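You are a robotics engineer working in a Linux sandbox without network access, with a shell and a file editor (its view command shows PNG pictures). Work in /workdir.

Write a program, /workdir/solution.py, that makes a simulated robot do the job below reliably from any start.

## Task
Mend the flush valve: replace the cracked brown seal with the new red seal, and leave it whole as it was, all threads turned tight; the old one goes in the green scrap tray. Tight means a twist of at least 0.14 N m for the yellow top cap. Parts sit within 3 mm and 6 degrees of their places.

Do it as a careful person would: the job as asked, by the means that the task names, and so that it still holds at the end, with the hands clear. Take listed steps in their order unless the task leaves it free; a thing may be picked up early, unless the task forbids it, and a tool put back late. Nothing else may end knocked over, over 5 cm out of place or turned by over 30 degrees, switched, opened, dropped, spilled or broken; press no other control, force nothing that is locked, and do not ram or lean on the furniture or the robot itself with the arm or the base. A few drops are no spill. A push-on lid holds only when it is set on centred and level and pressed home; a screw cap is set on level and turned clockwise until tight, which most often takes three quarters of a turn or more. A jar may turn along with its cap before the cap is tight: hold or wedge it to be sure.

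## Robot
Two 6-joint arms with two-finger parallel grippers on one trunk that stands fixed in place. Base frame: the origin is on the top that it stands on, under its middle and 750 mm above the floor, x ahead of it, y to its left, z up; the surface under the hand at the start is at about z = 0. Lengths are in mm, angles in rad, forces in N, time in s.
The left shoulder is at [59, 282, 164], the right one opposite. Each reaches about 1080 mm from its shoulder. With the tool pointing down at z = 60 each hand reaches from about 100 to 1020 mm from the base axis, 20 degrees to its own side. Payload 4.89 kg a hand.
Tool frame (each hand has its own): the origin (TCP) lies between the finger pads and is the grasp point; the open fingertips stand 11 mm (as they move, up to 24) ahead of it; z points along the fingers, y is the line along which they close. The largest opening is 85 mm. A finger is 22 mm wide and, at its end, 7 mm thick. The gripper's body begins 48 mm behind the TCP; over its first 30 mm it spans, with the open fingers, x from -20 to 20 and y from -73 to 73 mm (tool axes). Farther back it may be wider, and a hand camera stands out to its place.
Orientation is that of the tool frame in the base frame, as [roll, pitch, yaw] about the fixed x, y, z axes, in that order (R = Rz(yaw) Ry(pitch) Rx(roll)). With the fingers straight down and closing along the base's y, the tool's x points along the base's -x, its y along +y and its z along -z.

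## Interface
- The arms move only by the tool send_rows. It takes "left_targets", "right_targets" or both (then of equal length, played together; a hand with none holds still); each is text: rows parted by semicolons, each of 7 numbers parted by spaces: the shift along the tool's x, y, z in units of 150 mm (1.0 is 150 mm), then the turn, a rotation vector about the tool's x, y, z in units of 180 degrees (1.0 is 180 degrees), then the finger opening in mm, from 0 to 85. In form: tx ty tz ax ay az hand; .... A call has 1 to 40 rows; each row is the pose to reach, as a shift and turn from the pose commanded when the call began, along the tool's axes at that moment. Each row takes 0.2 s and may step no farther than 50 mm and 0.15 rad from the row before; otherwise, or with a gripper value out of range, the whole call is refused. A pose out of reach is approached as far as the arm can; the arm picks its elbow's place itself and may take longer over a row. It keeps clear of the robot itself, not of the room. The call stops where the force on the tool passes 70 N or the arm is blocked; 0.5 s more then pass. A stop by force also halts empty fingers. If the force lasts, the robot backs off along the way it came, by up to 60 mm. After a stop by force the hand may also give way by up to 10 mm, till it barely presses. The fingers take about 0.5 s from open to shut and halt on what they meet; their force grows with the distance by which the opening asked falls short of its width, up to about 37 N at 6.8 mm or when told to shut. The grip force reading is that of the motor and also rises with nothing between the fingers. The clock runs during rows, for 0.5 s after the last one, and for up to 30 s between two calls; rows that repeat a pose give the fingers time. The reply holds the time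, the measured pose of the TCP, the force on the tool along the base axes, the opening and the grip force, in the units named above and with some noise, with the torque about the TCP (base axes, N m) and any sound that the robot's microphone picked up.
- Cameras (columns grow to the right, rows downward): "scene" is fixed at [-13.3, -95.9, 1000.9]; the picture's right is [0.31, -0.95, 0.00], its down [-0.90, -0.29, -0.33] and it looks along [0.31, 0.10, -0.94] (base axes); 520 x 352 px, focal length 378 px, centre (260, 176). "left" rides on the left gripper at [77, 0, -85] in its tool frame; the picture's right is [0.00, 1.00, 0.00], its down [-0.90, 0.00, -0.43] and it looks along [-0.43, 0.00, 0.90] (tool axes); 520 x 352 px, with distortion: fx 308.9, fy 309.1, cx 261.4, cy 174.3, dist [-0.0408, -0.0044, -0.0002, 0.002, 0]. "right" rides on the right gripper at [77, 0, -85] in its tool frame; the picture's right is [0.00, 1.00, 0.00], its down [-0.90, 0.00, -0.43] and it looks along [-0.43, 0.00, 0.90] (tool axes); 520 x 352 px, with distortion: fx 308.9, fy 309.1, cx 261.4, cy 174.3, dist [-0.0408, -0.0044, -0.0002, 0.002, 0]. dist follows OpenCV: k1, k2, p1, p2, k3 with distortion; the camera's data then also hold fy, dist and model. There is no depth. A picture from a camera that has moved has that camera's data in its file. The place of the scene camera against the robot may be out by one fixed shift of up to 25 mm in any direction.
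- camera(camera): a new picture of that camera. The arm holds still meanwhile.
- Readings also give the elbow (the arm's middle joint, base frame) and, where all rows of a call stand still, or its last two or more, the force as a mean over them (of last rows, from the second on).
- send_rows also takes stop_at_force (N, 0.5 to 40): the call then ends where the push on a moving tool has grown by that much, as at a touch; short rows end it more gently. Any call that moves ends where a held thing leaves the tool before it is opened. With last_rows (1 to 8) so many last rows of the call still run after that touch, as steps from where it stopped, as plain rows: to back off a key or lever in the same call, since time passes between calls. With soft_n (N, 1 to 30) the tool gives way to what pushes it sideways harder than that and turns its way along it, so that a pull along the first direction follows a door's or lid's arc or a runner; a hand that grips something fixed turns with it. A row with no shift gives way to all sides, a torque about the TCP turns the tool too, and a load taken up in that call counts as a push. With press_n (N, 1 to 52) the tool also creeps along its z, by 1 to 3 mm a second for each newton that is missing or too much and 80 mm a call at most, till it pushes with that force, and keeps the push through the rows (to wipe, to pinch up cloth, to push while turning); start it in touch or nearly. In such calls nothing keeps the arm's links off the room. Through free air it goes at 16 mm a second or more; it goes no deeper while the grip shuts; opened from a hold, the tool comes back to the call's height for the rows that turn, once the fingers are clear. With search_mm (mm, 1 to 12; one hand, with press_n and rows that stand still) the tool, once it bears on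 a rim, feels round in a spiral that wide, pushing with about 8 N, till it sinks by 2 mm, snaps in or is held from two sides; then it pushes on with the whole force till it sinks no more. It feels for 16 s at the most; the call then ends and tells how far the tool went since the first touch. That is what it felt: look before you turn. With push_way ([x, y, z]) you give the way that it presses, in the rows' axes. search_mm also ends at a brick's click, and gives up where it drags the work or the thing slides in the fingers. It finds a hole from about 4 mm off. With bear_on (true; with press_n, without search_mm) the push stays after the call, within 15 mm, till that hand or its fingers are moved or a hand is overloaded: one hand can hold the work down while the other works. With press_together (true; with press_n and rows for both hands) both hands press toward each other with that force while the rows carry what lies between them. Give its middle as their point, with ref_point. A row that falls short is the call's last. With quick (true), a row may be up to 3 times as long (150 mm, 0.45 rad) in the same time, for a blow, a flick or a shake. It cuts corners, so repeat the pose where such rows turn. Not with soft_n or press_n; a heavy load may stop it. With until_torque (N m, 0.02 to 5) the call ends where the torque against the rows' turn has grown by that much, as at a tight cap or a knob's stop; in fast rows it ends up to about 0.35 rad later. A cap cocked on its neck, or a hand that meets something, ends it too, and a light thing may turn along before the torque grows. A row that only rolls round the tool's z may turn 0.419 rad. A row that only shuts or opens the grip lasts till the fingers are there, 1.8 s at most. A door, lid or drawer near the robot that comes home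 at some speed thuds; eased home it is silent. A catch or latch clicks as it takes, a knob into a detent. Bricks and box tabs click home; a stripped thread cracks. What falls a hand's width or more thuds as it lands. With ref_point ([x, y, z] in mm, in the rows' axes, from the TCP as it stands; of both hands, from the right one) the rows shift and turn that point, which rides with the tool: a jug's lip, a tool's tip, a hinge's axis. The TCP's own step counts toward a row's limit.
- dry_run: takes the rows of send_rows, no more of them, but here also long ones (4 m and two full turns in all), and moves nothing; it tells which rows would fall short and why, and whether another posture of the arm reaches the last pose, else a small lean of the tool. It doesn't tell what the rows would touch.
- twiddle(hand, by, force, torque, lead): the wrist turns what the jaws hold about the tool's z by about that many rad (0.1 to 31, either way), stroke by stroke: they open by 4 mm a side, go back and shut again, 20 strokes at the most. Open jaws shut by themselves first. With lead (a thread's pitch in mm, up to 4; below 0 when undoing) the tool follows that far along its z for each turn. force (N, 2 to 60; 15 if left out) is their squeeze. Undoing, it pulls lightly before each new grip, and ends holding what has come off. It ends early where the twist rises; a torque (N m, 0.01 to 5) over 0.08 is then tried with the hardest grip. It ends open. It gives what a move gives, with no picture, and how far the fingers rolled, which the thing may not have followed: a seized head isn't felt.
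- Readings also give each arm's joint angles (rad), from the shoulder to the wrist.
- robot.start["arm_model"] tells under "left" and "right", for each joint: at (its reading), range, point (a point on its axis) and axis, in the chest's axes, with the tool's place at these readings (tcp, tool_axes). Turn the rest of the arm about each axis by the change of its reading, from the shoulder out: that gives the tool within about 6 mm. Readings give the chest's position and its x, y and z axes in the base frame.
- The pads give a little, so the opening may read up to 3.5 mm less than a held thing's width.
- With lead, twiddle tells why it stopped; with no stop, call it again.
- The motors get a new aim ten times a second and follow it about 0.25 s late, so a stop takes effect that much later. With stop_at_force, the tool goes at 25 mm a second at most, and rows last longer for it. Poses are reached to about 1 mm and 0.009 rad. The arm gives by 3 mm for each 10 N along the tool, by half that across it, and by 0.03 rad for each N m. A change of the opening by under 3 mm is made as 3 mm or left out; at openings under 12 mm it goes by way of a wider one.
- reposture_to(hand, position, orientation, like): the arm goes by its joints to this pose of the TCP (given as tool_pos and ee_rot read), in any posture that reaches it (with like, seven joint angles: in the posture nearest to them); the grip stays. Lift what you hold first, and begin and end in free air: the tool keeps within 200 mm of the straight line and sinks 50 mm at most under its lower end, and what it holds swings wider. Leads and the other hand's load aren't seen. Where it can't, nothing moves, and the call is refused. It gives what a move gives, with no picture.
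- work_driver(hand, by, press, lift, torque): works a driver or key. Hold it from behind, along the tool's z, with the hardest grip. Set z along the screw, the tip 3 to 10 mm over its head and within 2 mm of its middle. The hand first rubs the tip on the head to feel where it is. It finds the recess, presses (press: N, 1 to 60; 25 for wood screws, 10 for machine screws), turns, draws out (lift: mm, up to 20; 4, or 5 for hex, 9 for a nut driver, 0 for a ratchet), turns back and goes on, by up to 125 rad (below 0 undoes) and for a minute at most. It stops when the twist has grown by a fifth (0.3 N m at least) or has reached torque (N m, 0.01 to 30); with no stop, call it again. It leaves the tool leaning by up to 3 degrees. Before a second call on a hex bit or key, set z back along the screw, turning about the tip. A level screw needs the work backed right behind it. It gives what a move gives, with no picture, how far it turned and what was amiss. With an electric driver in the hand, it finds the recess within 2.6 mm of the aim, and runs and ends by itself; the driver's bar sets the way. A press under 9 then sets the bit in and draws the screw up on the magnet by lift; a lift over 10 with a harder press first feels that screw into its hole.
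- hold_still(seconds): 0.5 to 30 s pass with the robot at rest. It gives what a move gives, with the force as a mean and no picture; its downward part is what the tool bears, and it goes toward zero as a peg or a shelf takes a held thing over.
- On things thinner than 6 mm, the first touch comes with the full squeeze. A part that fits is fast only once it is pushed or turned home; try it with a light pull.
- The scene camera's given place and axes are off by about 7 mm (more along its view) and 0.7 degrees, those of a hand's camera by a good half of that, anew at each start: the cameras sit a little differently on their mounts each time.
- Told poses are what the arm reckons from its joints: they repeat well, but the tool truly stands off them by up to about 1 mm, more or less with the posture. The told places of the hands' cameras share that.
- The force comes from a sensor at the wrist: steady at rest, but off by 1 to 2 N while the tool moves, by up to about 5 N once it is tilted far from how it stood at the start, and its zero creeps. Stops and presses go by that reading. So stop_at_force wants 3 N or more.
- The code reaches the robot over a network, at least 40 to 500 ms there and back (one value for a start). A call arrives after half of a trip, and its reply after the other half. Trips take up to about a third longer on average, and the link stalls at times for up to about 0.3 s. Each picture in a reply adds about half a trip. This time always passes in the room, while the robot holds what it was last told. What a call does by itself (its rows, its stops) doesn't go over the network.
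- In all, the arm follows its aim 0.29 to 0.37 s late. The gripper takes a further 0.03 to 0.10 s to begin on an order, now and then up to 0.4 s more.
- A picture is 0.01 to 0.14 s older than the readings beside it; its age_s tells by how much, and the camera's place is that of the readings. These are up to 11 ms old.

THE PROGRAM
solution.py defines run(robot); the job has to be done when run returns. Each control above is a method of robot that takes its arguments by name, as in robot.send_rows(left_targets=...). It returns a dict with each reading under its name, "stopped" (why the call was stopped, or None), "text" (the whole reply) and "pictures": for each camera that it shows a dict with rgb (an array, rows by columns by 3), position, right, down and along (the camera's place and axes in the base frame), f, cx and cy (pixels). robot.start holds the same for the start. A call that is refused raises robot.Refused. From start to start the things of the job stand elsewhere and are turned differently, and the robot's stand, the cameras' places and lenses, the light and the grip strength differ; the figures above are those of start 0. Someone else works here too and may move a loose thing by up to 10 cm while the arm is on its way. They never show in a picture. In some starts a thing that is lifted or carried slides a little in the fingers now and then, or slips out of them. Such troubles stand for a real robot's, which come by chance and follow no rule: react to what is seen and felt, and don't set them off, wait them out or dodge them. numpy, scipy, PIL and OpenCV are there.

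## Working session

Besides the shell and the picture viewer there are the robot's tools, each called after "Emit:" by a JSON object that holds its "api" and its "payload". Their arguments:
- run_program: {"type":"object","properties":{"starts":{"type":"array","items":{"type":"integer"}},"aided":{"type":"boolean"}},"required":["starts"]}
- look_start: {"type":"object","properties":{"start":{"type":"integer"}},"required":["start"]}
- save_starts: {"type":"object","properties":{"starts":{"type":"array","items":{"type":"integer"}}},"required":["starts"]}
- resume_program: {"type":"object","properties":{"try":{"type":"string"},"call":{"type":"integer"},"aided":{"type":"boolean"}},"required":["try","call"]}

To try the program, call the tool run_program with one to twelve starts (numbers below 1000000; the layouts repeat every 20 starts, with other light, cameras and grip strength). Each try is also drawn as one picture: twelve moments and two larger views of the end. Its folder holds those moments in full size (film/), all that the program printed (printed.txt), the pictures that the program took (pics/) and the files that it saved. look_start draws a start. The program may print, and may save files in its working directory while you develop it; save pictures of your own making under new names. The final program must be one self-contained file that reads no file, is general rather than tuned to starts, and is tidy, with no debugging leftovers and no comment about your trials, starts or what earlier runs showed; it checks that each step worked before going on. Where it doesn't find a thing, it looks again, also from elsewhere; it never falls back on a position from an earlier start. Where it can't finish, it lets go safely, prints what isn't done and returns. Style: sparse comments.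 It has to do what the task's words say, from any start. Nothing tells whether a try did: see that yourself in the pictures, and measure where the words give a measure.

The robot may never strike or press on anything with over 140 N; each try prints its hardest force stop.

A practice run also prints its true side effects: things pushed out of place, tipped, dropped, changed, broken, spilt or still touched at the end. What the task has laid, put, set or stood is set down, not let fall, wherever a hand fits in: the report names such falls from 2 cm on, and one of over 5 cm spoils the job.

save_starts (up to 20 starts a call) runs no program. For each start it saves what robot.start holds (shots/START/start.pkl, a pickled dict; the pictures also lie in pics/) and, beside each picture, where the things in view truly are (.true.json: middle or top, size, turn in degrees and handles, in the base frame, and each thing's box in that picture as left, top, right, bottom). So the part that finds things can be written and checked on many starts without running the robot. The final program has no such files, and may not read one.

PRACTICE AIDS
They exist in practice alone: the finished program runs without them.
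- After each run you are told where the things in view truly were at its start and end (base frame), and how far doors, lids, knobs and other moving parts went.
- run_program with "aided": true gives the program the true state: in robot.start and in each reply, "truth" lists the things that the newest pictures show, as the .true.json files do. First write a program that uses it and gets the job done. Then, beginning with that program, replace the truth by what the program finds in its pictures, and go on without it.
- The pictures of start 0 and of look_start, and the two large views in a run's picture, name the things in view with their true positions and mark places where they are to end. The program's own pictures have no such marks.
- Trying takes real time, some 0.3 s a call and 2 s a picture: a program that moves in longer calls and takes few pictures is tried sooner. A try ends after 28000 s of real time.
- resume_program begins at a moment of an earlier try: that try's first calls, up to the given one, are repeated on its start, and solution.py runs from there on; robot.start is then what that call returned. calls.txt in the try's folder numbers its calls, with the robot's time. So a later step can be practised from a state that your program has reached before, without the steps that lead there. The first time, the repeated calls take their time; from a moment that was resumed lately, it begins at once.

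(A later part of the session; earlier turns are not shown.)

```bash
cd /workdir/dev; cat p6_job.py
```

```text
# ---------------------------------------------------------------- the job

PITCH, TWIST = 3.0, 0.25
FIRST_STROKE = 4.6
HOVER = 45.0
SQUASH = 0.956
PINCH = 12.5  # opening asked for a hold: if the part slips out, the fingers do not catch the rod
ATTEMPTS = 10
MOUNT_SPREAD = np.array([2.5, 2.5, 5.0, 0.005, 0.005, 0.005])
PECKS = 1.25 * np.array(sorted(product(range(-3, 4), range(-2, 3), [0]), key=lambda p: p[0] ** 2 + 2 * p[1] ** 2))


class Job:
    def __init__(self, robot):
        self.robot = robot
        self.arm = self.room = self.bench = self.tray = self.held = self.hold = None
        self.mount = np.zeros(6)
        self.tight, self.firm_support = False, 0.6
        self.cap = Part("yellow cap", (CAP,), 36, 179, CAP_GRIPS, lying=90)
        self.lift = Part("lift tube", (FLOAT_ON_TUBE, *TUBE), 22, 78, TUBE_GRIPS, lying=86, play=12)
        self.old, self.new = seal("brown seal", "brown"), seal("red seal", "red")

    def steps(self):
        cap, lift, old, new = self.cap, self.lift, self.old, self.new
        return [("find the valve, the new seal and the tray", self.get_bearings),
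                ("take off the cap", lambda: self.bring(cap, self.set_aside, self.stands_aside)),
                ("take off the lift tube and float", lambda: self.bring(lift, self.set_aside, self.stands_aside)),
                ("put the old seal in the scrap tray", lambda: self.bring(old, self.scrap, self.in_tray)),
                ("fit the new seal", lambda: self.bring(new, self.slide_on, self.seated)),
                ("refit the lift tube and float", lambda: self.bring(lift, self.slide_on, self.seated)),
                ("screw the cap on tight", lambda: self.bring(cap, self.screw_on, self.screwed_tight)),
                ("see that the old seal is still in the tray", lambda: self.bring(old, self.scrap, self.in_tray))]

    def bring(self, part, place, arrived):
        """Pick and place a part until a fresh look shows that it has arrived."""
        for attempt in range(ATTEMPTS + 1):
            try:
                if self.held:
                    self.set_aside(self.held)
                self.locate(part)
                if arrived(part):
                    return
                if attempt < ATTEMPTS:
                    self.pick(part)
                    place(part)
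            except (Trouble, self.robot.Refused) as trouble:
                print(f"{part.name}: {trouble}")
                self.back_off()
        raise Trouble(f"the {part.name} could not be put in its place")

    def back_off(self):
        """After a mishap: forget a part that is gone, and take the hand out of what it was doing."""
        arm = self.arm
        arm.wait(1.5)
        if not arm.holding:
            self.held, self.room.load = None, self.room.load[:0]
        try:
            if self.held:
                foot = (arm.pose @ self.hold).p
                clear = ROD_TOP + 12 if apart(foot, self.bench.p) < 20 else 60
                arm.shift(max(clear - foot[2], 0) * Z)
            elif self.room.gaps([arm.pose], arm.width)[3:].min() < 12:
                arm.fingers(min(max(arm.width + 16, 54), 85))
                arm.shift(-min(HOVER, max(300 - arm.pose.p[2], 1)) * arm.pose.axis)
        except Trouble as trouble:
            print(f"backing off: {trouble}")

    def finish(self):
        """Set down what is held, and take the hand clear of the work."""
        if self.held:
            try:
                self.set_aside(self.held)
            except Trouble:
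                self.back_off()
        if self.held:
            self.arm.feel(-300 * Z, 5)
            self.release(self.held, self.arm.pose @ self.hold)
        self.room.travel(rest_pose(self.arm))

    # ------------------------------------------------------------ looking

    def look(self):
        picture = self.robot.camera(camera=self.arm.side)["pictures"][self.arm.side]
        return View(picture, self.mount, self.arm.finger_solids())

    def sight(self, point, heights=(130, 170, 210, 250), unlike=None):
        """Look at a point from above, by a clear line of sight; from a side unlike a given view's."""
        options, now = [], self.arm.azimuth
        ring = point + 20 * towards(around(6))
        screens = [solid for solid in self.room.screens() if solid(point) > 3]
        for azimuth in around(12):
            if unlike and abs(wrap(azimuth - heading(unlike.camera.p - point))) < 1.2:
                continue
            for height in heights:
                for aside in (0, 60):
                    place = at_height(point + aside * towards(azimuth), min(point[2] + height, 295))
                    rays = np.linspace(place + 77 * towards(azimuth) + 85 * Z, ring, 40)[:-2]
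                    hidden = (union(screens)(rays).min(0) < 0).mean() if screens else 0
                    cost = height + 3 * aside + 30 * abs(wrap(azimuth - now)) + 600 * hidden
                    options.append((cost, [Pose(place, tool(azimuth))]))
        self.room.enter(options, self.arm.grip)
        return self.look()

    def get_bearings(self):
        arms = [Arm(self.robot, side) for side in ("left", "right")]
        for arm in arms:
            arm.shift(min(340 - arm.aim.p[0], 0) * X, 25)
            arm.move(Pose(at_height(arm.aim.p, CRUISE), tool(np.pi)))
        pictures = [*self.robot.start["pictures"].values(), self.robot.camera(camera="scene")["pictures"]["scene"]]
        sightings = [sighting for picture in pictures for sighting in valve_sightings(View(picture))]
        hints = [place for score, place in sorted(sightings, key=lambda s: -s[0]) if score > 0.2]
        if hints and hints[0][1] < -30:
            arms.reverse()
        for self.arm, idle in (arms, arms[::-1]):
            idle.move(rest_pose(idle), 25)
            self.room = Room(self.arm, idle)
            if any(self.calibrate(place) for place in self.valve_candidates(hints[:3])):
                break
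        else:
            raise Trouble("the valve was not found")
        for part in (self.old, self.lift, self.cap):
            self.settle(part, Pose(at_height(self.bench.p, part.seat)))
        self.find_tray()
        self.seek(self.new)
        if self.new.pose.p[2] > BOARD + 8:
            self.room.solids["pedestal"] = cylinder(self.new.pose, 15, -20, -1)

    def valve_candidates(self, hints):
        """Where the hand camera sees the valve, looking first at the hints and then all over the arm's side."""
        sweep = [np.array([300.0, self.arm.sign * y, 0]) for y in (100, 300, -80, 480)]
        for spot in (*hints, *sweep):
            for azimuth in (np.pi, 0.5 * self.arm.sign):
                try:
                    self.room.travel(Pose(np.array([np.clip(spot[0], 170, 380), spot[1], CRUISE]), tool(azimuth)))
                except Blocked:
                    continue
                yield from (place for score, place in valve_sightings(self.look()) if score > 0.4)

    def calibrate(self, valve):
        """Look at the valve from all round, which tells both its place and the hand camera's true mount."""
        views, cap = [], valve + 190 * Z
        for azimuth, spread, lean, distance in ((90, 30, 0, 45), (180, 30, 0, 100), (180, 30, 0, 42),
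                                                (270, 30, 0, 45), (60, 150, 28, 60)):
            axes = [(abs(off), tool((azimuth + off) * DEGREE, lean * DEGREE)) for off in range(-spread, spread + 1, 15)]
            try:
                self.room.enter([(cost, [Pose(cap - distance * R[:, 2], R)]) for cost, R in axes], 85)
                views.append(self.look())
            except Blocked:
                continue
        guesses = [Guess((CAP,), Pose(valve + 179 * Z), (10, 10, 0.3)),
                   Guess((FLOAT,), Pose(valve + 124 * Z), (10, 10, 0.3))]
        mount = fit(guesses, views, (40, 25, 15, 8, 4, 3, 2, 2), MOUNT_SPREAD)
        if len(views) < 3 or min(guess.support for guess in guesses) < 0.45:
            return False
        valve = at_height(guesses[0].pose.p, 0)
        self.mount, self.bench = mount, Pose(valve, turn(bench_yaw(views, valve) * Z))
        self.room.furnish(self.bench)
        return True

    def survey(self, near):
        """Views of the board and what surrounds it, beginning near a point."""
        spots = [self.bench.p + self.bench.R @ (x, y, BOARD)
                 for x, y in ((40, -150), (40, 150), (110, 0), (-40, 0), (20, -330), (20, 330))]
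        for spot in (at_height(near, BOARD), *sorted(spots, key=lambda spot: apart(spot, near))):
            view = None
            for _ in range(2):
                try:
                    view = self.sight(spot, (250, 280), view)
                except Blocked:
                    break
                yield view

    def find_tray(self):
        views = self.survey(self.tray.p if self.tray else self.bench.p + self.bench.R @ (0, 150, 0))
        self.tray = tray_in(self.look()) or next(filter(None, map(tray_in, views)), None)
        if self.tray is None:
            raise Trouble("the scrap tray was not found")
        outside = box(self.tray, (-61, -56, 0), (61, 56, TRAY_RIM))
        inside = box(self.tray, (-54, -49, TRAY_FLOOR), (54, 49, 200))
        self.room.solids["tray"] = lambda points: np.maximum(outside(points), -inside(points))

    def settle(self, part, pose):
        """Take it that the part rests at this pose."""
        if part.soft and pose.axis[2] < 0:
            pose = part.flipped(pose)
        if pose.tilt < 5 * DEGREE:
            foot = pose.along(part.middle) - part.middle * Z
            pose = Pose(at_height(foot, max(foot[2], BOARD if foot[2] > BOARD / 2 else 0)))
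        part.pose = pose
        self.room.solids[part.name] = part.solid()

    def spot(self, part, view, pose):
        """The part's exact pose, if the view shows it resting about as in this pose."""
        loose = 0.0 if abs(pose.axis[2]) > np.cos(5 * DEGREE) else 0.05
        rise = 4.0 if part is self.cap and self.on_rod(pose) else 0.5
        screens = self.room.screens(part.name)
        best = max((best_fit([Guess(shape, pose, (6, 6, rise), (loose,) * 3, screens=screens)
                              for shape in part.shapes(pose)], [view], reaches)
                    for reaches in ((5, 3, 2), (16, 8, 4, 3, 2))), key=lambda guess: guess.support)
        if best.support < 0.55 or best.seen < 0.2:
            return None
        return part.flipped(best.pose) if part is self.cap and cap_is_reversed(view, best.pose) else best.pose

    def locate(self, part):
        """Find the part afresh: where it was left, else on the rod, else anywhere."""
        for nest in (part.pose, Pose(at_height(self.bench.p, part.seat))):
            middle = nest.along(part.middle)
            view = self.sight(middle, (60, 90, 130, 170) if self.on_rod(nest) else (130, 170, 210, 250))
            pose = self.spot(part, view, nest)
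            if pose:
                if self.on_rod(pose):
                    self.sight_rod(part, view)
                return self.settle(part, pose)
        self.seek(part)

    def sight_rod(self, part, view):
        """The valve's body has some play in its block, so its rod is measured anew whenever it shows."""
        guess = Guess((ROD,), Pose(self.bench.p), (2, 2, 0.3), screens=self.room.screens("rod"))
        fit([guess], [view], (6, 4, 2, 2))
        if guess.support > 0.6 and part is not self.cap:
            self.bench = Pose(at_height(guess.pose.p, 0), self.bench.R)

    def seek(self, part):
        """Search for a part that may lie anywhere and anyhow."""
        self.room.solids.pop(part.name, None)
        colour = part.shape[0].colour
        for view in self.survey(part.pose.p if part.pose else self.bench.p - 150 * self.bench.R[:, 1]):
            for pixels in view.blobs(colour, 120)[:4] if colour in VIVID else view.discs(colour, part.width)[:2]:
                middle = view.on_plane(pixels.mean(0), BOARD + part.middle / 3 + 10)
                if apart(middle[0], self.bench.p) > 600 or not view.shows(middle, [self.room.solids["leaflet"]])[0]:
                    continue
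                rough = self.attitude(part, middle[0], [view], (16, 10, 5, 3))
                if rough.support < 0.45:
                    continue
                middle = rough.pose.along(part.middle)
                try:
                    first = self.sight(middle)
                    views = [first, self.sight(middle, unlike=first)]
                except Blocked:
                    continue
                fine = self.attitude(part, middle, views, (24, 14, 8, 4, 3, 2))
                skin = fine.pose.p + part.skin() @ fine.pose.R.T
                if fine.support > (0.5 if colour in VIVID else 0.68) and fine.seen > 0.25 and skin[:, 2].min() > -6:
                    self.settle(part, self.spot(part, views[1], fine.pose) or fine.pose)
                    return self.room.admit(skin)
        raise Trouble(f"the {part.name} was not found")

    def attitude(self, part, middle, views, reaches):
        """The best fit of a part near a point: standing or lying level, unless it clearly leans."""
        def guesses(turns, swivel):
            return [Guess(part.shape, Pose(middle - part.middle * R[:, 2], R), (15, 15, 15), swivel,
                          screens=self.room.screens()) for R in turns]

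        lying = tipped(part.lying, around(12)) if part.lying else []
        level = best_fit(guesses([UPRIGHT], (0, 0, 0)) + guesses(lying, (0, 0, 0.3)), views, reaches)
        leaning = best_fit(guesses(tipped(25, around(6)) + tipped(70, around(8)), (0.3,) * 3), views, reaches)
        return leaning if leaning.support > level.support + 0.05 and leaning.seen > level.seen / 2 else level

    def check_hold(self):
        """Measure how the part sits in the fingers. True if it has slid."""
        part, arm = self.held, self.arm
        if not arm.holding:
            raise Slipped("it is no longer in the fingers")
        view, expected = self.look(), arm.pose @ self.hold
        shapes = [(part.shape[0]._replace(squash=(1, SQUASH, 1)),)] if part.soft else part.shapes(expected)
        pads = Pose(arm.pose.along(14), arm.pose.R)
        screens = self.room.screens()
        guess = best_fit([Guess(shape, expected, (1, 0.7, 1), (0.02, 0.04, 0.02), pads, screens) for shape in shapes],
                         [view], (5, 4, 3, 2))
        if guess.support < 0.82 * self.firm_support:
            slides = [expected.turned(turn(angle * DEGREE * pads.R[:, 1]), pads.p).shifted(pads.R @ (x, 0, z))
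                      for angle in range(-30, 31, 10) for x in (-5, 0, 5) for z in (-4, 1, 6)]
            slid = best_fit([Guess(guess.shape, pose, (3, 1, 3), (0.03, 0.1, 0.03), pads, screens) for pose in slides],
                            [view], (12, 6, 4, 3, 2),
                            lambda pose: 0.01 * np.linalg.norm((pose @ expected.inverse() @ pads).p - pads.p))
            if slid.support > guess.support + 0.08:
                guess = slid
        if guess.support > 0.4:
            self.take(part, guess.pose)
            self.firm_support = max(guess.support, 0.65)
        return np.linalg.norm(guess.pose.p - expected.p) > 3 or angle_between(guess.pose.axis, expected.axis) > 0.06

    # ------------------------------------------------------------ what counts as done

    def on_rod(self, pose):
        return apart(pose.p, self.bench.p) < 6 and pose.p[2] > 60 and pose.tilt < 15 * DEGREE

    def stands_aside(self, part):
        x, y, z = (self.bench.inverse() @ part.pose).p
        return part.pose.tilt < 5 * DEGREE and 70 < x < 140 and abs(y) < 230 and z < BOARD + 3

    def in_tray(self, part):
        if self.on_rod(part.pose):
            return False
        self.find_tray()
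        x, y, z = (self.tray.inverse() @ part.pose).p
        return abs(x) < 45 and abs(y) < 40 and z < TRAY_FLOOR + 6

    def seated(self, part):
        return self.on_rod(part.pose) and -4 < part.pose.p[2] - part.seat < 2.5

    def screwed_tight(self, part):
        return self.seated(part) and self.tight

    # ------------------------------------------------------------ picking

    def take(self, part, pose):
        self.held, self.hold = part, self.arm.pose.inverse() @ pose
        self.room.solids.pop(part.name, None)
        skin = self.hold.p + part.skin() @ self.hold.R.T
        self.room.load = np.column_stack([skin, np.full(len(skin), 1.5)])
        part.pose = Pose(pose.p)

    def hand_cost(self, hand):
        """Prefer a hand that points down, closes level and need not turn far."""
        spin = wrap(heading(hand.R[:, 1]) - heading(self.arm.aim.R[:, 1]))
        return 20 * abs(spin) + 5000 * hand.R[2, 1] ** 2 + 3000 * max(np.pi - hand.tilt - 0.9, 0)

    def pick(self, part):
        arm, opening, on_rod = self.arm, part.width + 18, self.on_rod(part.pose)
        screwed = on_rod and part is self.cap
        rise = max(ROD_TOP + 9 - part.pose.p[2], 15) if on_rod else 30
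        frame = Pose(part.pose.p, turn(heading(part.pose.axis) * Z) @ turn(part.pose.tilt * Y))
        options = []
        for grip in part.grips[:1] if screwed else part.grips:
            for spin in around(24):
                hand = frame @ Pose(0 * Z, turn(spin * Z)) @ grip.pose()
                if hand.axis[2] < -0.3:
                    poses = [hand.shifted(-HOVER * hand.axis), hand, hand.shifted(rise * Z)]
                    options.append((grip.cost + self.hand_cost(hand), poses, grip))
        arm.grip = opening
        _, (_, hand, _), grip = self.room.enter(options, opening)

        seen = self.spot(part, self.look(), part.pose)
        if seen is None or np.linalg.norm(seen.p - part.pose.p) > 8:
            self.settle(part, seen or part.pose)
            raise Trouble("it is not where it was")
        if apart(seen.p, part.pose.p) > 1.5:
            hand = hand.shifted(seen.p - part.pose.p)
            arm.move(hand.shifted(-HOVER * hand.axis))
        if arm.feel(HOVER * hand.axis, 8) and np.linalg.norm(arm.pose.p - hand.p) > 3:
            raise Trouble("the fingers met something on their way")
        if screwed:
            return self.unscrew(grip)
        arm.fingers(PINCH)
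        if not arm.holding or arm.width > part.width + 6:
            raise Trouble("the fingers missed it")
        self.take(part, hand @ grip.pose().inverse())
        self.firm_support = 0.6
        self.check_hold()
        arm.shift(rise * Z)
        self.check_hold()

    def unscrew(self, grip):
        """Undo the cap till it hangs free in the fingers. One that already sits high is first just tried."""
        arm, cap, self.tight = self.arm, self.cap, False
        for attempt in range(8):
            if attempt == 0 and cap.pose.p[2] > cap.seat + 7:
                arm.fingers(PINCH)
            else:
                arm.twiddle(by=-25, force=30, lead=-PITCH)
            if arm.width < cap.width - 5:
                raise Trouble("the fingers missed it")
            if arm.width < cap.width + 3:
                arm.grip = PINCH
                if self.cap_is_free(grip):
                    self.take(cap, arm.pose @ grip.pose().inverse())
                    self.check_hold()
                    return
                arm.fingers(cap.width + 18)
            arm.grip = cap.width + 18
            arm.move(Pose(at_height(cap.pose.p, arm.pose.p[2]), tool(heading(arm.pose.R[:, 0]))))
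        raise Trouble("it does not come off")

    def cap_is_free(self, grip):
        """Raise the cap by stages. The valve is light, so if it still hangs by the thread, let it down again."""
        seat = at_height(self.arm.pose.p, self.lift.seat)
        for rise, at_most in ((0, 8), (5, 8), (10, 14)):
            self.arm.shift(rise * Z)
            screens = [CAP.solid(self.arm.pose @ grip.pose().inverse())]
            guesses = [Guess((FLOAT_ON_TUBE,), Pose(seat + height * Z), (2, 2, 4), screens=screens)
                       for height in range(0, at_most + 1, 4)]
            if best_fit(guesses, [self.look()], (8, 4, 3, 2)).pose.p[2] > seat[2] + 2.5:
                self.arm.feel(-22 * Z, 4, 1.5)
                return False
        return True

    # ------------------------------------------------------------ placing

    def carry(self, targets, rise, least=0.0, stroke=0.0):
        """Bring the held part over the best of the targets, each (cost, pose), making up for any slide.

        The hand must have room down to `least` above the target, and for a clockwise stroke there.
        """
        for _ in range(4):
            options = []
            for cost, target in targets:
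                now = self.arm.aim @ self.hold
                nearest = swing(now.axis, target.axis) @ now.R
                for spin in around(24):
                    spot = Pose(target.p, turn(spin * target.axis) @ nearest)
                    hand = spot @ self.hold.inverse()
                    low = hand.shifted(least * Z)
                    turns = [low.turned(turn(-angle * Z), spot.p) for angle in np.arange(0, stroke, 0.4) + 0.4]
                    poses = [hand.shifted(rise * Z), low, *(turns or [low.shifted(-HOVER * hand.axis)])]
                    if hand.axis[2] < -0.3:
                        options.append((cost + self.hand_cost(hand), poses, spot))
            spot = self.room.enter(options, self.arm.width + 18)[2]
            if not self.check_hold():
                return spot
        raise Trouble("it keeps sliding in the fingers")

    def align(self, spot):
        """Move the held part to a pose, by the difference to where it was last seen."""
        self.arm.move(spot @ self.hold.inverse() @ self.arm.pose.inverse() @ self.arm.aim, 10)

    def release(self, part, pose):
        self.arm.fingers(self.arm.width + 18)
        self.held, self.room.load = None, self.room.load[:0]
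        self.settle(part, pose)
        self.arm.shift(-HOVER * self.arm.aim.axis)

    def lower(self, part, spot):
        """Let the part down on what lies under it, and let go."""
        arm = self.arm
        self.align(spot.shifted(((arm.pose @ self.hold).p - spot.p)[2] * Z))
        arm.feel(-((arm.pose @ self.hold).p[2] - spot.p[2] - 10) * Z, 6)
        if (arm.pose @ self.hold).p[2] - spot.p[2] > 14:
            self.room.solids[f"thing at {spot.p.round()}"] = cylinder(Pose(spot.p), 20, 0, 25)
            raise Trouble("something lies where it was to go")
        if not arm.feel(-16 * Z, 4, 1.5):
            raise Trouble("nothing is there to bear it")
        arm.shift(1.5 * Z)
        self.release(part, spot)

    def set_aside(self, part):
        """Stand the part on a free place of the board, or lay it there if the grip allows no better.

        A seal goes on the cap, so that its rim stays free.
        """
        targets = []
        if part is self.new and self.stands_aside(self.cap):
            targets.append((-2000, Pose(self.cap.pose.p + self.cap.top * Z)))
        crowd = union(self.room.screens("leaflet"))
        turns = [(0, UPRIGHT)]
        if part.lying:
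            turns += [(8000, self.bench.R @ R) for R in tipped(part.lying, (np.pi / 2, -np.pi / 2))]
        if part is self.cap:
            turns += [(16000, turn(np.pi * X))]
        if part.soft:
            turns += [(8000, R) for R in tipped(30, around(4))]
        for cost, R in turns:
            places = [(cost + abs(y - (45 if part is self.cap else -70)),
                       part.resting(self.bench.p + self.bench.R @ (112, y, BOARD), R)) for y in range(-220, 221, 40)]
            free = [place for place in places if crowd(place[1].p + part.skin() @ R.T).min() > 30]
            targets += sorted(free, key=lambda place: place[0])[:5]
        self.lower(part, self.carry(targets, 30, 9))

    def scrap(self, part):
        for _ in range(3):
            spot = self.carry([(0, Pose(self.tray.p + TRAY_FLOOR * Z))], 45, 10)
            if tray_is_at(self.look(), self.tray):
                return self.lower(part, spot)
            self.find_tray()
        raise Trouble("the tray is not where it was")

    def slide_on(self, part):
        """Thread the part on the rod, feeling round for it if need be, and slide it down to its seat."""
        arm, seat = self.arm, at_height(self.bench.p, part.seat)
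        if part.soft and self.hold.axis[0] > -0.45:
            return self.set_aside(part)
        spot = self.carry([(0, Pose(seat))], ROD_TOP + 7 - part.seat, 12 if part.soft else 0)
        for count, peck in enumerate(PECKS, 1):
            self.align(Pose(at_height(seat + tool(arm.azimuth) @ peck, ROD_TOP + 4), spot.R))
            arm.feel(-16 * Z, 4, 1.5)
            if (arm.pose @ self.hold).p[2] < ROD_TOP - 6:
                break
            arm.shift(8 * Z)
            if count % 9 == 0:
                self.check_hold()
        else:
            raise Trouble("it does not go on the rod")
        for force in (6, 8, 12):
            if not arm.feel((part.seat + 6 - (arm.pose @ self.hold).p[2]) * Z, force):
                break
        arm.feel(-11 * Z, 6, 1.5)
        if (arm.pose @ self.hold).p[2] > part.seat + 16:
            raise Trouble("it sticks on the rod")
        arm.shift(1.5 * Z)
        self.release(part, Pose(seat))

    def screw_on(self, cap):
        arm, tip = self.arm, at_height(self.bench.p, ROD_TOP)
        if angle_between(self.hold.axis, -Z) > 20 * DEGREE:
            return self.set_aside(cap)
        spot = self.carry([(0, Pose(tip))], 10, stroke=FIRST_STROKE)
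        for peck in PECKS[:5]:
            self.align(Pose(tip + peck + 4 * Z, spot.R))
            if not arm.feel(-12 * Z, 4, 1.5):
                raise Trouble("the rod is not under it")
            if self.thread_takes():
                break
            arm.shift(10 * Z)
            self.check_hold()
        else:
            raise Trouble("its thread does not take")
        height = (arm.pose @ self.hold).p[2]
        arm.fingers(cap.width + 18)
        self.held, self.room.load = None, self.room.load[:0]
        self.settle(cap, Pose(at_height(tip, cap.seat)))
        for _ in range(4):
            arm.move(Pose(at_height(tip, height), tool(heading(arm.pose.R[:, 0]))) @ Pose(-24 * Z))
            arm.twiddle(by=25, force=30, lead=PITCH, torque=TWIST)
            self.tight, height = "rose to the torque" in arm.stopped, arm.pose.p[2] - 24
            if self.tight:
                break
        arm.shift(HOVER * Z)

    def thread_takes(self):
        """Give the cap its first turn under a light push. If it is not drawn down, turn it back."""
        arm = self.arm

        def stroke(angle):
            pivot = (arm.aim @ self.hold).p
            poses = [arm.aim.turned(turn(part * Z), pivot) for part in np.linspace(0, angle, 36)[1:]]
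            arm.send(poses + poses[-1:] * 3, press_n=4, until_torque=TWIST)

        arm.send([arm.aim] * 5, press_n=4)
        before = arm.pose
        stroke(-FIRST_STROKE)
        if before.p[2] - arm.pose.p[2] > PITCH * FIRST_STROKE / (4 * np.pi):
            return True
        stroke((heading(before.R[:, 0]) - heading(arm.pose.R[:, 0]) + 0.1) % (2 * np.pi))
        return False


def rest_pose(arm):
    return Pose(np.array([335.0, arm.sign * 400.0, CRUISE]), tool(np.pi))


def run(robot):
    job = Job(robot)
    steps = job.steps()
    try:
        while steps:
            steps[0][1]()
            steps.pop(0)
        print("The valve has its new seal and is tight; the old seal is in the scrap tray.")
    except (Trouble, robot.Refused) as trouble:
        print(f"Stopped: {trouble}. Not done: {'; '.join(name for name, _ in steps)}.")
    try:
        if job.room:
            job.finish()
    except (Trouble, robot.Refused) as trouble:
        print(f"The hand could not be taken back: {trouble}.")
```

```bash
cd /workdir/dev; cat p1_head.py p2_motion.py p3_room.py
```

```text
"""Mend the flush valve: swap its cracked seal for the new one and screw it together again.

One arm does the work, guided by its hand camera. Lengths are in mm, angles in rad, forces in N.
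A part's frame has its origin in the middle of its underside and its z along its axis.
"""
from dataclasses import dataclass
from itertools import islice, product
from typing import NamedTuple

import cv2
import numpy as np
from scipy.spatial.transform import Rotation

X, Y, Z = UPRIGHT = np.eye(3)
DEGREE = np.pi / 180


class Trouble(Exception):
    """A step did not go as planned."""


class Slipped(Trouble):
    """The held part left the fingers."""


class Blocked(Trouble):
    """The arm has no room for a step."""


# ---------------------------------------------------------------- geometry

class Pose(NamedTuple):
    p: np.ndarray
    R: np.ndarray = UPRIGHT

    def __matmul__(self, other):
        return Pose(self.p + self.R @ other.p, self.R @ other.R)

    def inverse(self):
        return Pose(-self.p @ self.R, self.R.T)

    def shifted(self, by):
        return Pose(self.p + by, self.R)

    def turned(self, R, pivot):
        return Pose(pivot + R @ (self.p - pivot), R @ self.R)

    def along(self, distance):
        return self.p + distance * self.axis

    @property
    def axis(self):
        return self.R[:, 2]

    @property
    def tilt(self):
        return angle_between(self.axis, Z)


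def unit(v):
    return v / np.maximum(np.linalg.norm(v, axis=-1, keepdims=True), 1e-9)


def turn(vector):
    return Rotation.from_rotvec(vector).as_matrix()


def wrap(angle):
    return (angle + np.pi) % (2 * np.pi) - np.pi


def heading(v):
    return np.arctan2(v[..., 1], v[..., 0])


def towards(angle):
    return np.stack([np.cos(angle), np.sin(angle), np.zeros_like(angle)], -1)


def around(count):
    return np.arange(count) * 2 * np.pi / count


def at_height(point, z):
    return np.array([point[0], point[1], z], float)


def apart(a, b):
    """Distance as seen from above."""
    return float(np.hypot(a[0] - b[0], a[1] - b[1]))


def angle_between(a, b):
    return float(np.arctan2(np.linalg.norm(np.cross(a, b)), a @ b))


def swing(a, b):
    """The least turn that takes direction a to direction b."""
    return turn(unit(np.cross(a, b)) * angle_between(a, b))


def tool(azimuth, lean=0.0):
    """Tool axes: fingers down, camera toward the azimuth, wrist leaning to the camera's side."""
    return turn(azimuth * Z) @ turn(lean * Y) @ np.diag([1.0, -1.0, -1.0])


def fingertip(width):
    """How far the fingertips stand ahead of the TCP at this opening."""
    return 24 - 13 * (width / 85) ** 2.4


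def depth(beyond):
    return np.linalg.norm(np.maximum(beyond, 0), axis=-1) + np.minimum(beyond.max(-1), 0)


def box(frame, low, high):
    """Distance function of a box, given by two corners in a frame."""
    def distance(points):
        local = (points - frame.p) @ frame.R
        return depth(np.maximum(low - local, local - high))
    return distance


def cylinder(frame, radius, low, high):
    """Distance function of a cylinder round a frame's z."""
    def distance(points):
        x, y, z = np.moveaxis((points - frame.p) @ frame.R, -1, 0)
        return depth(np.stack([np.hypot(x, y) - radius, np.maximum(low - z, z - high)], -1))
    return distance


def union(solids):
    return lambda points: np.min([solid(points) for solid in solids], 0)

# ---------------------------------------------------------------- arm and room

def balls_along(a, b, radius, count):
    """Balls (x, y, z, radius) strung from a to b; a and b may be stacks of points."""
    line = np.linspace(a, b, count, axis=-2)
    return np.concatenate([line, np.full(line.shape[:-1] + (1,), float(radius))], -1)


def placed(balls, p, R):
    """Balls that ride with the tool, for each pose of a stack."""
    points = p[:, None] + balls[:, :3] @ R.transpose(0, 2, 1)
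    return np.concatenate([points, np.broadcast_to(balls[:, 3:], points.shape[:2] + (1,))], -1)


def gap(a, b):
    """The least gap between two sets of balls, for each set of a stack."""
    p, q = a[..., :3], np.swapaxes(b[..., :3], -1, -2)
    squares = (p * p).sum(-1, keepdims=True) + (q * q).sum(-2, keepdims=True) - 2 * p @ q
    return ((np.sqrt(np.abs(squares)) - b[..., None, :, 3]).min(-1) - a[..., 3]).min(-1)


def hand_balls(width):
    """The gripper and its camera in the tool frame."""
    tip = fingertip(width)
    balls = [balls_along((0, -53, -68), (0, 53, -68), 20, 7),
             balls_along((0, 0, -115), (0, 0, -160), 40, 3),
             balls_along((82, 0, -96), (35, 0, -125), 28, 3),
             np.column_stack([42 * towards(around(18)) - 93 * Z, np.full(18, 12)])]
    for side in (-1, 1):
        for back, radius in ((3.5, 3.5), (10, 4), (18, 5), (27, 6.5), (37, 8)):
            y = side * (width / 2 + radius)
            balls.append(balls_along((radius - 11, y, tip - back), (11 - radius, y, tip - back), radius, 3))
        balls.append(balls_along((0, side * (width / 2 + 11), tip - 50), (0, side * 52, -60), 15, 3))
    return np.concatenate(balls)


MAST = np.concatenate([balls_along((0, 0, 25), (0, 0, 85), 55, 2),
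                       balls_along((15, 0, 115), (-80, 0, 115), 36, 4),
                       balls_along((-15, 0, 120), (-170, 0, 800), 28, 14)])


class Arm:
    """Moves one arm, and knows where its links are for a given pose of the tool."""

    UPPER_ARM, FOREARM, WRIST, HAND = 425.0, 392.0, 100.0, 242.0
    UPPER_INSET, FOREARM_INSET, WRIST_INSET = 138.0, 7.0, 134.0

    def __init__(self, robot, side):
        self.robot, self.side = robot, side
        self.sign = 1 if side == "left" else -1
        model = robot.start["arm_model"][side]
        self.shoulder = np.add(model["point"][0], robot.start["chest position"])
        self.limits = np.array(model["range"])[[1, 3, 4, 6]]
        self.grip = 85.0
        self.read(robot.start)
        self.anchor()

    def read(self, reply):
        self.stopped = reply["stopped"] or ""
        self.pose = Pose(np.array(reply[self.side + "_tool_pos"]),
                         Rotation.from_euler("xyz", reply[self.side + "_ee_rot"]).as_matrix())
        self.width = reply[self.side + "_width"]

    def anchor(self):
        self.aim = self.pose

    @property
    def azimuth(self):
        return heading(self.aim.R[:, 1]) + np.pi / 2

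    @property
    def holding(self):
        return self.width > self.grip + 3

    def finger_solids(self):
        half, tip = self.width / 2, fingertip(self.width)
        sides = (self.pose, self.pose @ Pose(0 * Z, turn(np.pi * Z)))
        return [box(side, *corners) for side in sides
                for corners in (((-12, half + 0.3, tip - 75), (12, half + 9, tip + 0.5)),
                                ((-20, half + 1, -80), (20, 75, tip - 32)))]

    def body(self, poses, width):
        """Along a path of tool poses: balls of the inner arm, the forearm, and the wrist and hand;
        and the room that the joints have left."""
        p, R = (np.array(column) for column in zip(*poses))
        z = R[:, :, 2]
        wrist3 = p - self.HAND * z
        out = wrist3 - self.shoulder
        reach = np.hypot(out[:, 0], out[:, 1])
        pan = heading(out) + self.sign * np.arcsin(np.minimum(self.WRIST_INSET / reach, 1))
        ahead = np.stack([np.cos(pan), np.sin(pan), 0 * pan], -1)
        inward = self.sign * np.cross(ahead, Z)
        link = self.sign * unit(np.cross(inward, z))
        wrist2 = wrist3 - self.WRIST * link
        wrist1 = wrist2 - (self.WRIST_INSET - self.FOREARM_INSET) * inward
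        far, high = ((wrist1 - self.shoulder) * ahead).sum(-1), wrist1[:, 2] - self.shoulder[2]
        a, b = self.UPPER_ARM, self.FOREARM
        bend = np.arccos(np.clip((far ** 2 + high ** 2 - a * a - b * b) / (2 * a * b), -1, 1))
        lift = np.arctan2(far, high) - np.arctan2(b * np.sin(bend), a + b * np.cos(bend))
        pitch = lift + bend + np.arctan2(link[:, 2], (link * ahead).sum(-1))
        x = R[:, :, 0]
        roll = np.unwrap(self.sign * np.arctan2((np.cross(link, x) * z).sum(-1), -(link * x).sum(-1)))
        joints = np.stack([lift, bend, pitch, roll], -1)
        spare = np.minimum(joints - self.limits[:, 0], self.limits[:, 1] - joints).min(-1)
        unsingular = np.minimum(0.93 - np.abs((inward * z).sum(-1)), reach / self.WRIST_INSET - 1.25)

        shoulder = self.shoulder + 0 * p
        elbow = shoulder + a * (np.sin(lift)[:, None] * ahead + np.cos(lift)[:, None] * Z)
        upper, fore = self.UPPER_INSET * inward, self.FOREARM_INSET * inward
        inner = [balls_along(shoulder - 130 * Z, shoulder, 68, 3),
                 balls_along(shoulder, shoulder + 1.1 * upper, 63, 4),
                 balls_along(shoulder + upper, elbow + upper, 54, 9)]
        middle = [balls_along(elbow + 1.1 * upper, elbow, 61, 4), balls_along(elbow + fore, wrist1, 45, 9)]
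        outer = [balls_along(wrist1 - 15 * inward, wrist2, 45, 4),
                 balls_along(wrist2 - 15 * link, wrist3, 44, 4),
                 balls_along(wrist3 - 15 * z, wrist3 + 60 * z, 42, 3),
                 placed(hand_balls(width), p, R)]
        inner, middle, outer = (np.concatenate(balls, 1) for balls in (inner, middle, outer))
        return inner, middle, outer, 200 * np.minimum(spare, unsingular)

    def line(self, start, end, step, long_way=False):
        """Poses after start up to end on a straight line; the turn about the vertical may go the long way."""
        (p0, R0), (p1, R1) = start, end
        spin = wrap(heading(R1[:, 1]) - heading(R0[:, 1]))
        if long_way and abs(spin) > 0.4:
            spin -= np.copysign(2 * np.pi, spin)
        rest = Rotation.from_matrix(R0.T @ turn(-spin * Z) @ R1).as_rotvec()
        count = int(np.ceil(max(1, np.linalg.norm(p1 - p0) / step, (abs(spin) + np.linalg.norm(rest)) / 0.14)))
        return [Pose(p0 + (p1 - p0) * t, turn(spin * t * Z) @ R0 @ turn(rest * t))
                for t in np.linspace(0, 1, count + 1)[1:]]

    def rows(self, poses):
        rows, last = [], np.zeros(3)
        for pose in poses:
            shift, R = self.aim.inverse() @ pose
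            vector = Rotation.from_matrix(R).as_rotvec() / np.pi
            last = vector if np.linalg.norm(vector - last) < 1 else vector - 2 * unit(vector)
            rows.append(" ".join(f"{value:.5f}" for value in (*shift / 150, *last, self.grip)))
        return {self.side + "_targets": ";".join(rows)}

    def can_follow(self, poses):
        sample = poses[::-1][::len(poses) // 40 + 1][::-1]
        return "fall short" not in self.robot.dry_run(**self.rows(sample))["text"]

    def send(self, poses, **options):
        """Play the poses. True if they ran out, False if the call was stopped."""
        for first in range(0, len(poses), 40):
            part = poses[first:first + 40]
            self.read(self.robot.send_rows(**self.rows(part), **options))
            self.aim = part[-1]
            if self.stopped or "press_n" in options:
                self.anchor()
            if "left the tool" in self.stopped:
                raise Slipped("the part slipped out of the fingers")
            if self.stopped:
                return False
        return True

    def follow(self, poses):
        """Play a path through free air, and come to rest at its end."""
        if not self.send(poses + poses[-1:] * 2):
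            raise Trouble("the arm was stopped on its way")
        off = self.pose.inverse() @ self.aim
        if np.linalg.norm(off.p) > 6 or np.trace(off.R) < 2.997:
            self.anchor()
            raise Trouble("the arm fell short")

    def move(self, pose, step=20.0):
        self.follow(self.line(self.aim, pose, step))

    def shift(self, by, step=15.0):
        self.move(self.aim.shifted(by), step)

    def fingers(self, width):
        self.grip = width
        self.send([self.aim] * 3)

    def feel(self, by, force, step=4.0):
        """Move by so much until something is met. True if something was."""
        poses = self.line(self.aim, self.aim.shifted(by), step)
        return not self.send(poses + poses[-1:] * 2, stop_at_force=force)

    def wait(self, seconds):
        self.read(self.robot.hold_still(seconds=seconds))
        self.anchor()

    def twiddle(self, **options):
        self.read(self.robot.twiddle(hand=self.side, **options))
        self.anchor()


BOARD, BLOCK_TOP, TRAY_FLOOR, TRAY_RIM, PIPE_TOP, ROD_TOP = 8.0, 44.0, 12.0, 34.0, 161.0, 192.0
PIPE_OFFSET = np.array([0.0, -70.0, 0.0])
CRUISE = 272.0


class Room:
    """What stands in the working arm's way, and paths around it."""

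    MARGIN, KEEP_OFF = 22.0, 20.0

    def __init__(self, arm, idle):
        self.arm = arm
        idle_links = [balls[0] + (0, 0, 0, self.KEEP_OFF) for balls in idle.body([idle.aim], 85)[:3]]
        self.robot_parts = np.concatenate([MAST, *idle_links])
        self.solids = {"table": lambda points: points[..., 2], "unknown": lambda points: points[..., 2] - 210}
        self.load = np.zeros((0, 4))
        self.bench, self.leaflet_foot = None, 172.0

    def furnish(self, bench):
        """Add the board and the valve's body, the leaflet behind them, and the headroom under the wall shelf."""
        self.bench = bench
        self.solids.pop("unknown", None)
        self.solids.update(
            board=box(bench, (-95, -260, 0), (155, 240, BOARD)),
            block=box(bench, (-49, -101, 0), (49, 51, BLOCK_TOP)),
            guides=box(bench, (-34, -92, 0), (34, -52, 62)),
            body=union([cylinder(bench, 45, 0, 48), cylinder(bench, 32, 0, 58), cylinder(bench, 24, 0, 70)]),
            rod=cylinder(bench, 6, 0, ROD_TOP),
            pipe=cylinder(bench @ Pose(PIPE_OFFSET), 14, 0, PIPE_TOP),
            leaflet=self.leaflet,
            wall=box(Pose(bench.p), (400, -2000, 0), (900, 2000, 2000)),
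            shelf=box(Pose(bench.p), (110, -2000, 598), (900, 2000, 800)))

    def leaflet(self, points):
        behind = box(self.bench, (self.leaflet_foot, -320, -100), (500, 300, 268))
        face = ((points - self.bench.p) @ self.bench.R - self.leaflet_foot * X) @ (-0.81, 0, 0.59)
        return np.maximum(face, behind(points))

    def admit(self, points):
        """A part was seen to lie here, so the leaflet stands no nearer than this."""
        self.leaflet_foot += np.clip(4 - self.leaflet(points).min() / 0.81, 0, 45)

    def screens(self, *apart_from):
        """The solids that may stand between the camera and a part."""
        return tuple(solid for name, solid in self.solids.items()
                     if name not in ("table", "board", "wall", "shelf", *apart_from))

    def gaps(self, poses, width, loaded=True):
        """For each obstacle, the room left to it at each pose."""
        inner, middle, outer, spare = self.arm.body(poses, width)
        p, R = (np.array(column) for column in zip(*poses))
        moving = np.concatenate([middle, outer, placed(self.load if loaded else self.load[:0], p, R)], 1)
        gaps = [spare, gap(inner, moving[:, middle.shape[1]:]) - self.KEEP_OFF,
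                gap(np.concatenate([inner, moving], 1), self.robot_parts)]
        gaps += [(solid(moving[..., :3]) - moving[..., 3]).min(-1) for solid in self.solids.values()]
        return np.array(gaps)

    def crowding(self, gaps):
        return float((np.maximum(self.MARGIN - gaps.min(-1), 0) ** 2).sum())

    def routes(self, start, goal):
        """Ways from pose to pose as lists of stops: straight, or up, across and down."""
        (p0, R0), (p1, R1) = start, goal
        if not len(self.load):
            yield [goal]
        upright = tool(heading(R0[:, 1]) + np.pi / 2)
        for height in sorted({max(p0[2], p1[2])} | {h for h in range(65, 306, 40) if h > min(p0[2], p1[2])}):
            up, over = Pose(at_height(p0, max(p0[2], height)), R0), Pose(at_height(p1, max(p1[2], height)), R1)
            yield [up, over, goal]
            yield [up, Pose(up.p + 55 * unit(at_height(p1 - p0, 0)), R0), over, goal]
            yield [up, Pose(over.p + 55 * unit(at_height(p0 - p1, 0)), R1), over, goal]
            for side, R in ((90 * X, R0), (90 * X, R1), (0 * X, upright), (-70 * X, upright)):
                yield [up, Pose(at_height((p0 + p1) / 2 + side, height), R), over, goal]

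    def detours(self, start, goal):
        """More ways, for tight places: by stops picked at random near both ends."""
        random = np.random.default_rng(0)

        def way_out(end):
            up = end.shifted(random.choice((0, 0, 25, 60)) * Z)
            return [up, up.shifted(random.choice((0, 45, 80)) * towards(random.uniform(-np.pi, np.pi)))]

        for _ in range(80):
            out, back = way_out(start), way_out(goal)
            between = out[1].p + (back[1].p - out[1].p) * random.random(3)
            yield [*out, Pose(between, (start.R, goal.R)[random.integers(2)]), *back[::-1], goal]

    def trace(self, route, step, long_way):
        path = [self.arm.aim]
        for stop in route:
            if np.linalg.norm(stop.p - path[-1].p) > 0.3 or not np.allclose(stop.R, path[-1].R, atol=1e-4):
                last_turn = stop.R is route[-1].R and path[-1].R is not stop.R
                path += self.arm.line(path[-1], stop, step, long_way and last_turn) + [stop]
        return path

    def plan(self, goal, ways):
        """The shortest of these ways to a pose that has room and that the arm can follow, or None."""
        start, width = self.arm.aim, max(self.arm.width, self.arm.grip)
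        at_ends = np.minimum(self.gaps([start], width), self.gaps([goal], width))[:, 0]
        needed = np.minimum(np.minimum(at_ends / 2, at_ends - 2), 6)
        for long_way in (False, True):
            ranked = []
            for route in ways(start, goal):
                path = self.trace(route, 25.0, long_way)
                gaps = self.gaps(path, width)
                if (gaps.min(-1) >= needed).all():
                    length = np.linalg.norm(np.diff([pose.p for pose in path], axis=0), axis=1).sum()
                    ranked.append((length + self.crowding(gaps) / 2, route, path))
            roomy = (path for _, route, path in sorted(ranked, key=lambda option: option[0])[:12]
                     if (self.gaps(self.trace(route, 5.0, long_way), width).min(-1) >= needed).all())
            for path in islice(roomy, 3):
                if self.arm.can_follow(path):
                    return path
        return None

    def enter(self, options, width):
        """Go to the first pose of the best option, each (cost, poses, ...), that has room all through; return it."""
        ranked = []
        for option in options:
            gaps = self.gaps(option[1], width, loaded=False)
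            if gaps.min() > 0:
                ranked.append((option[0] + self.crowding(gaps), option))
        ranked.sort(key=lambda entry: entry[0])
        for best, ways in product((ranked[:4], ranked[4:16:2]), (self.routes, self.detours)):
            for _, option in best:
                path = self.plan(option[1][0], ways)
                if path:
                    self.arm.follow(path)
                    return option
        raise Blocked("there is no clear way for the arm")

    def travel(self, pose):
        self.enter([(0, [pose])], self.arm.grip)
```

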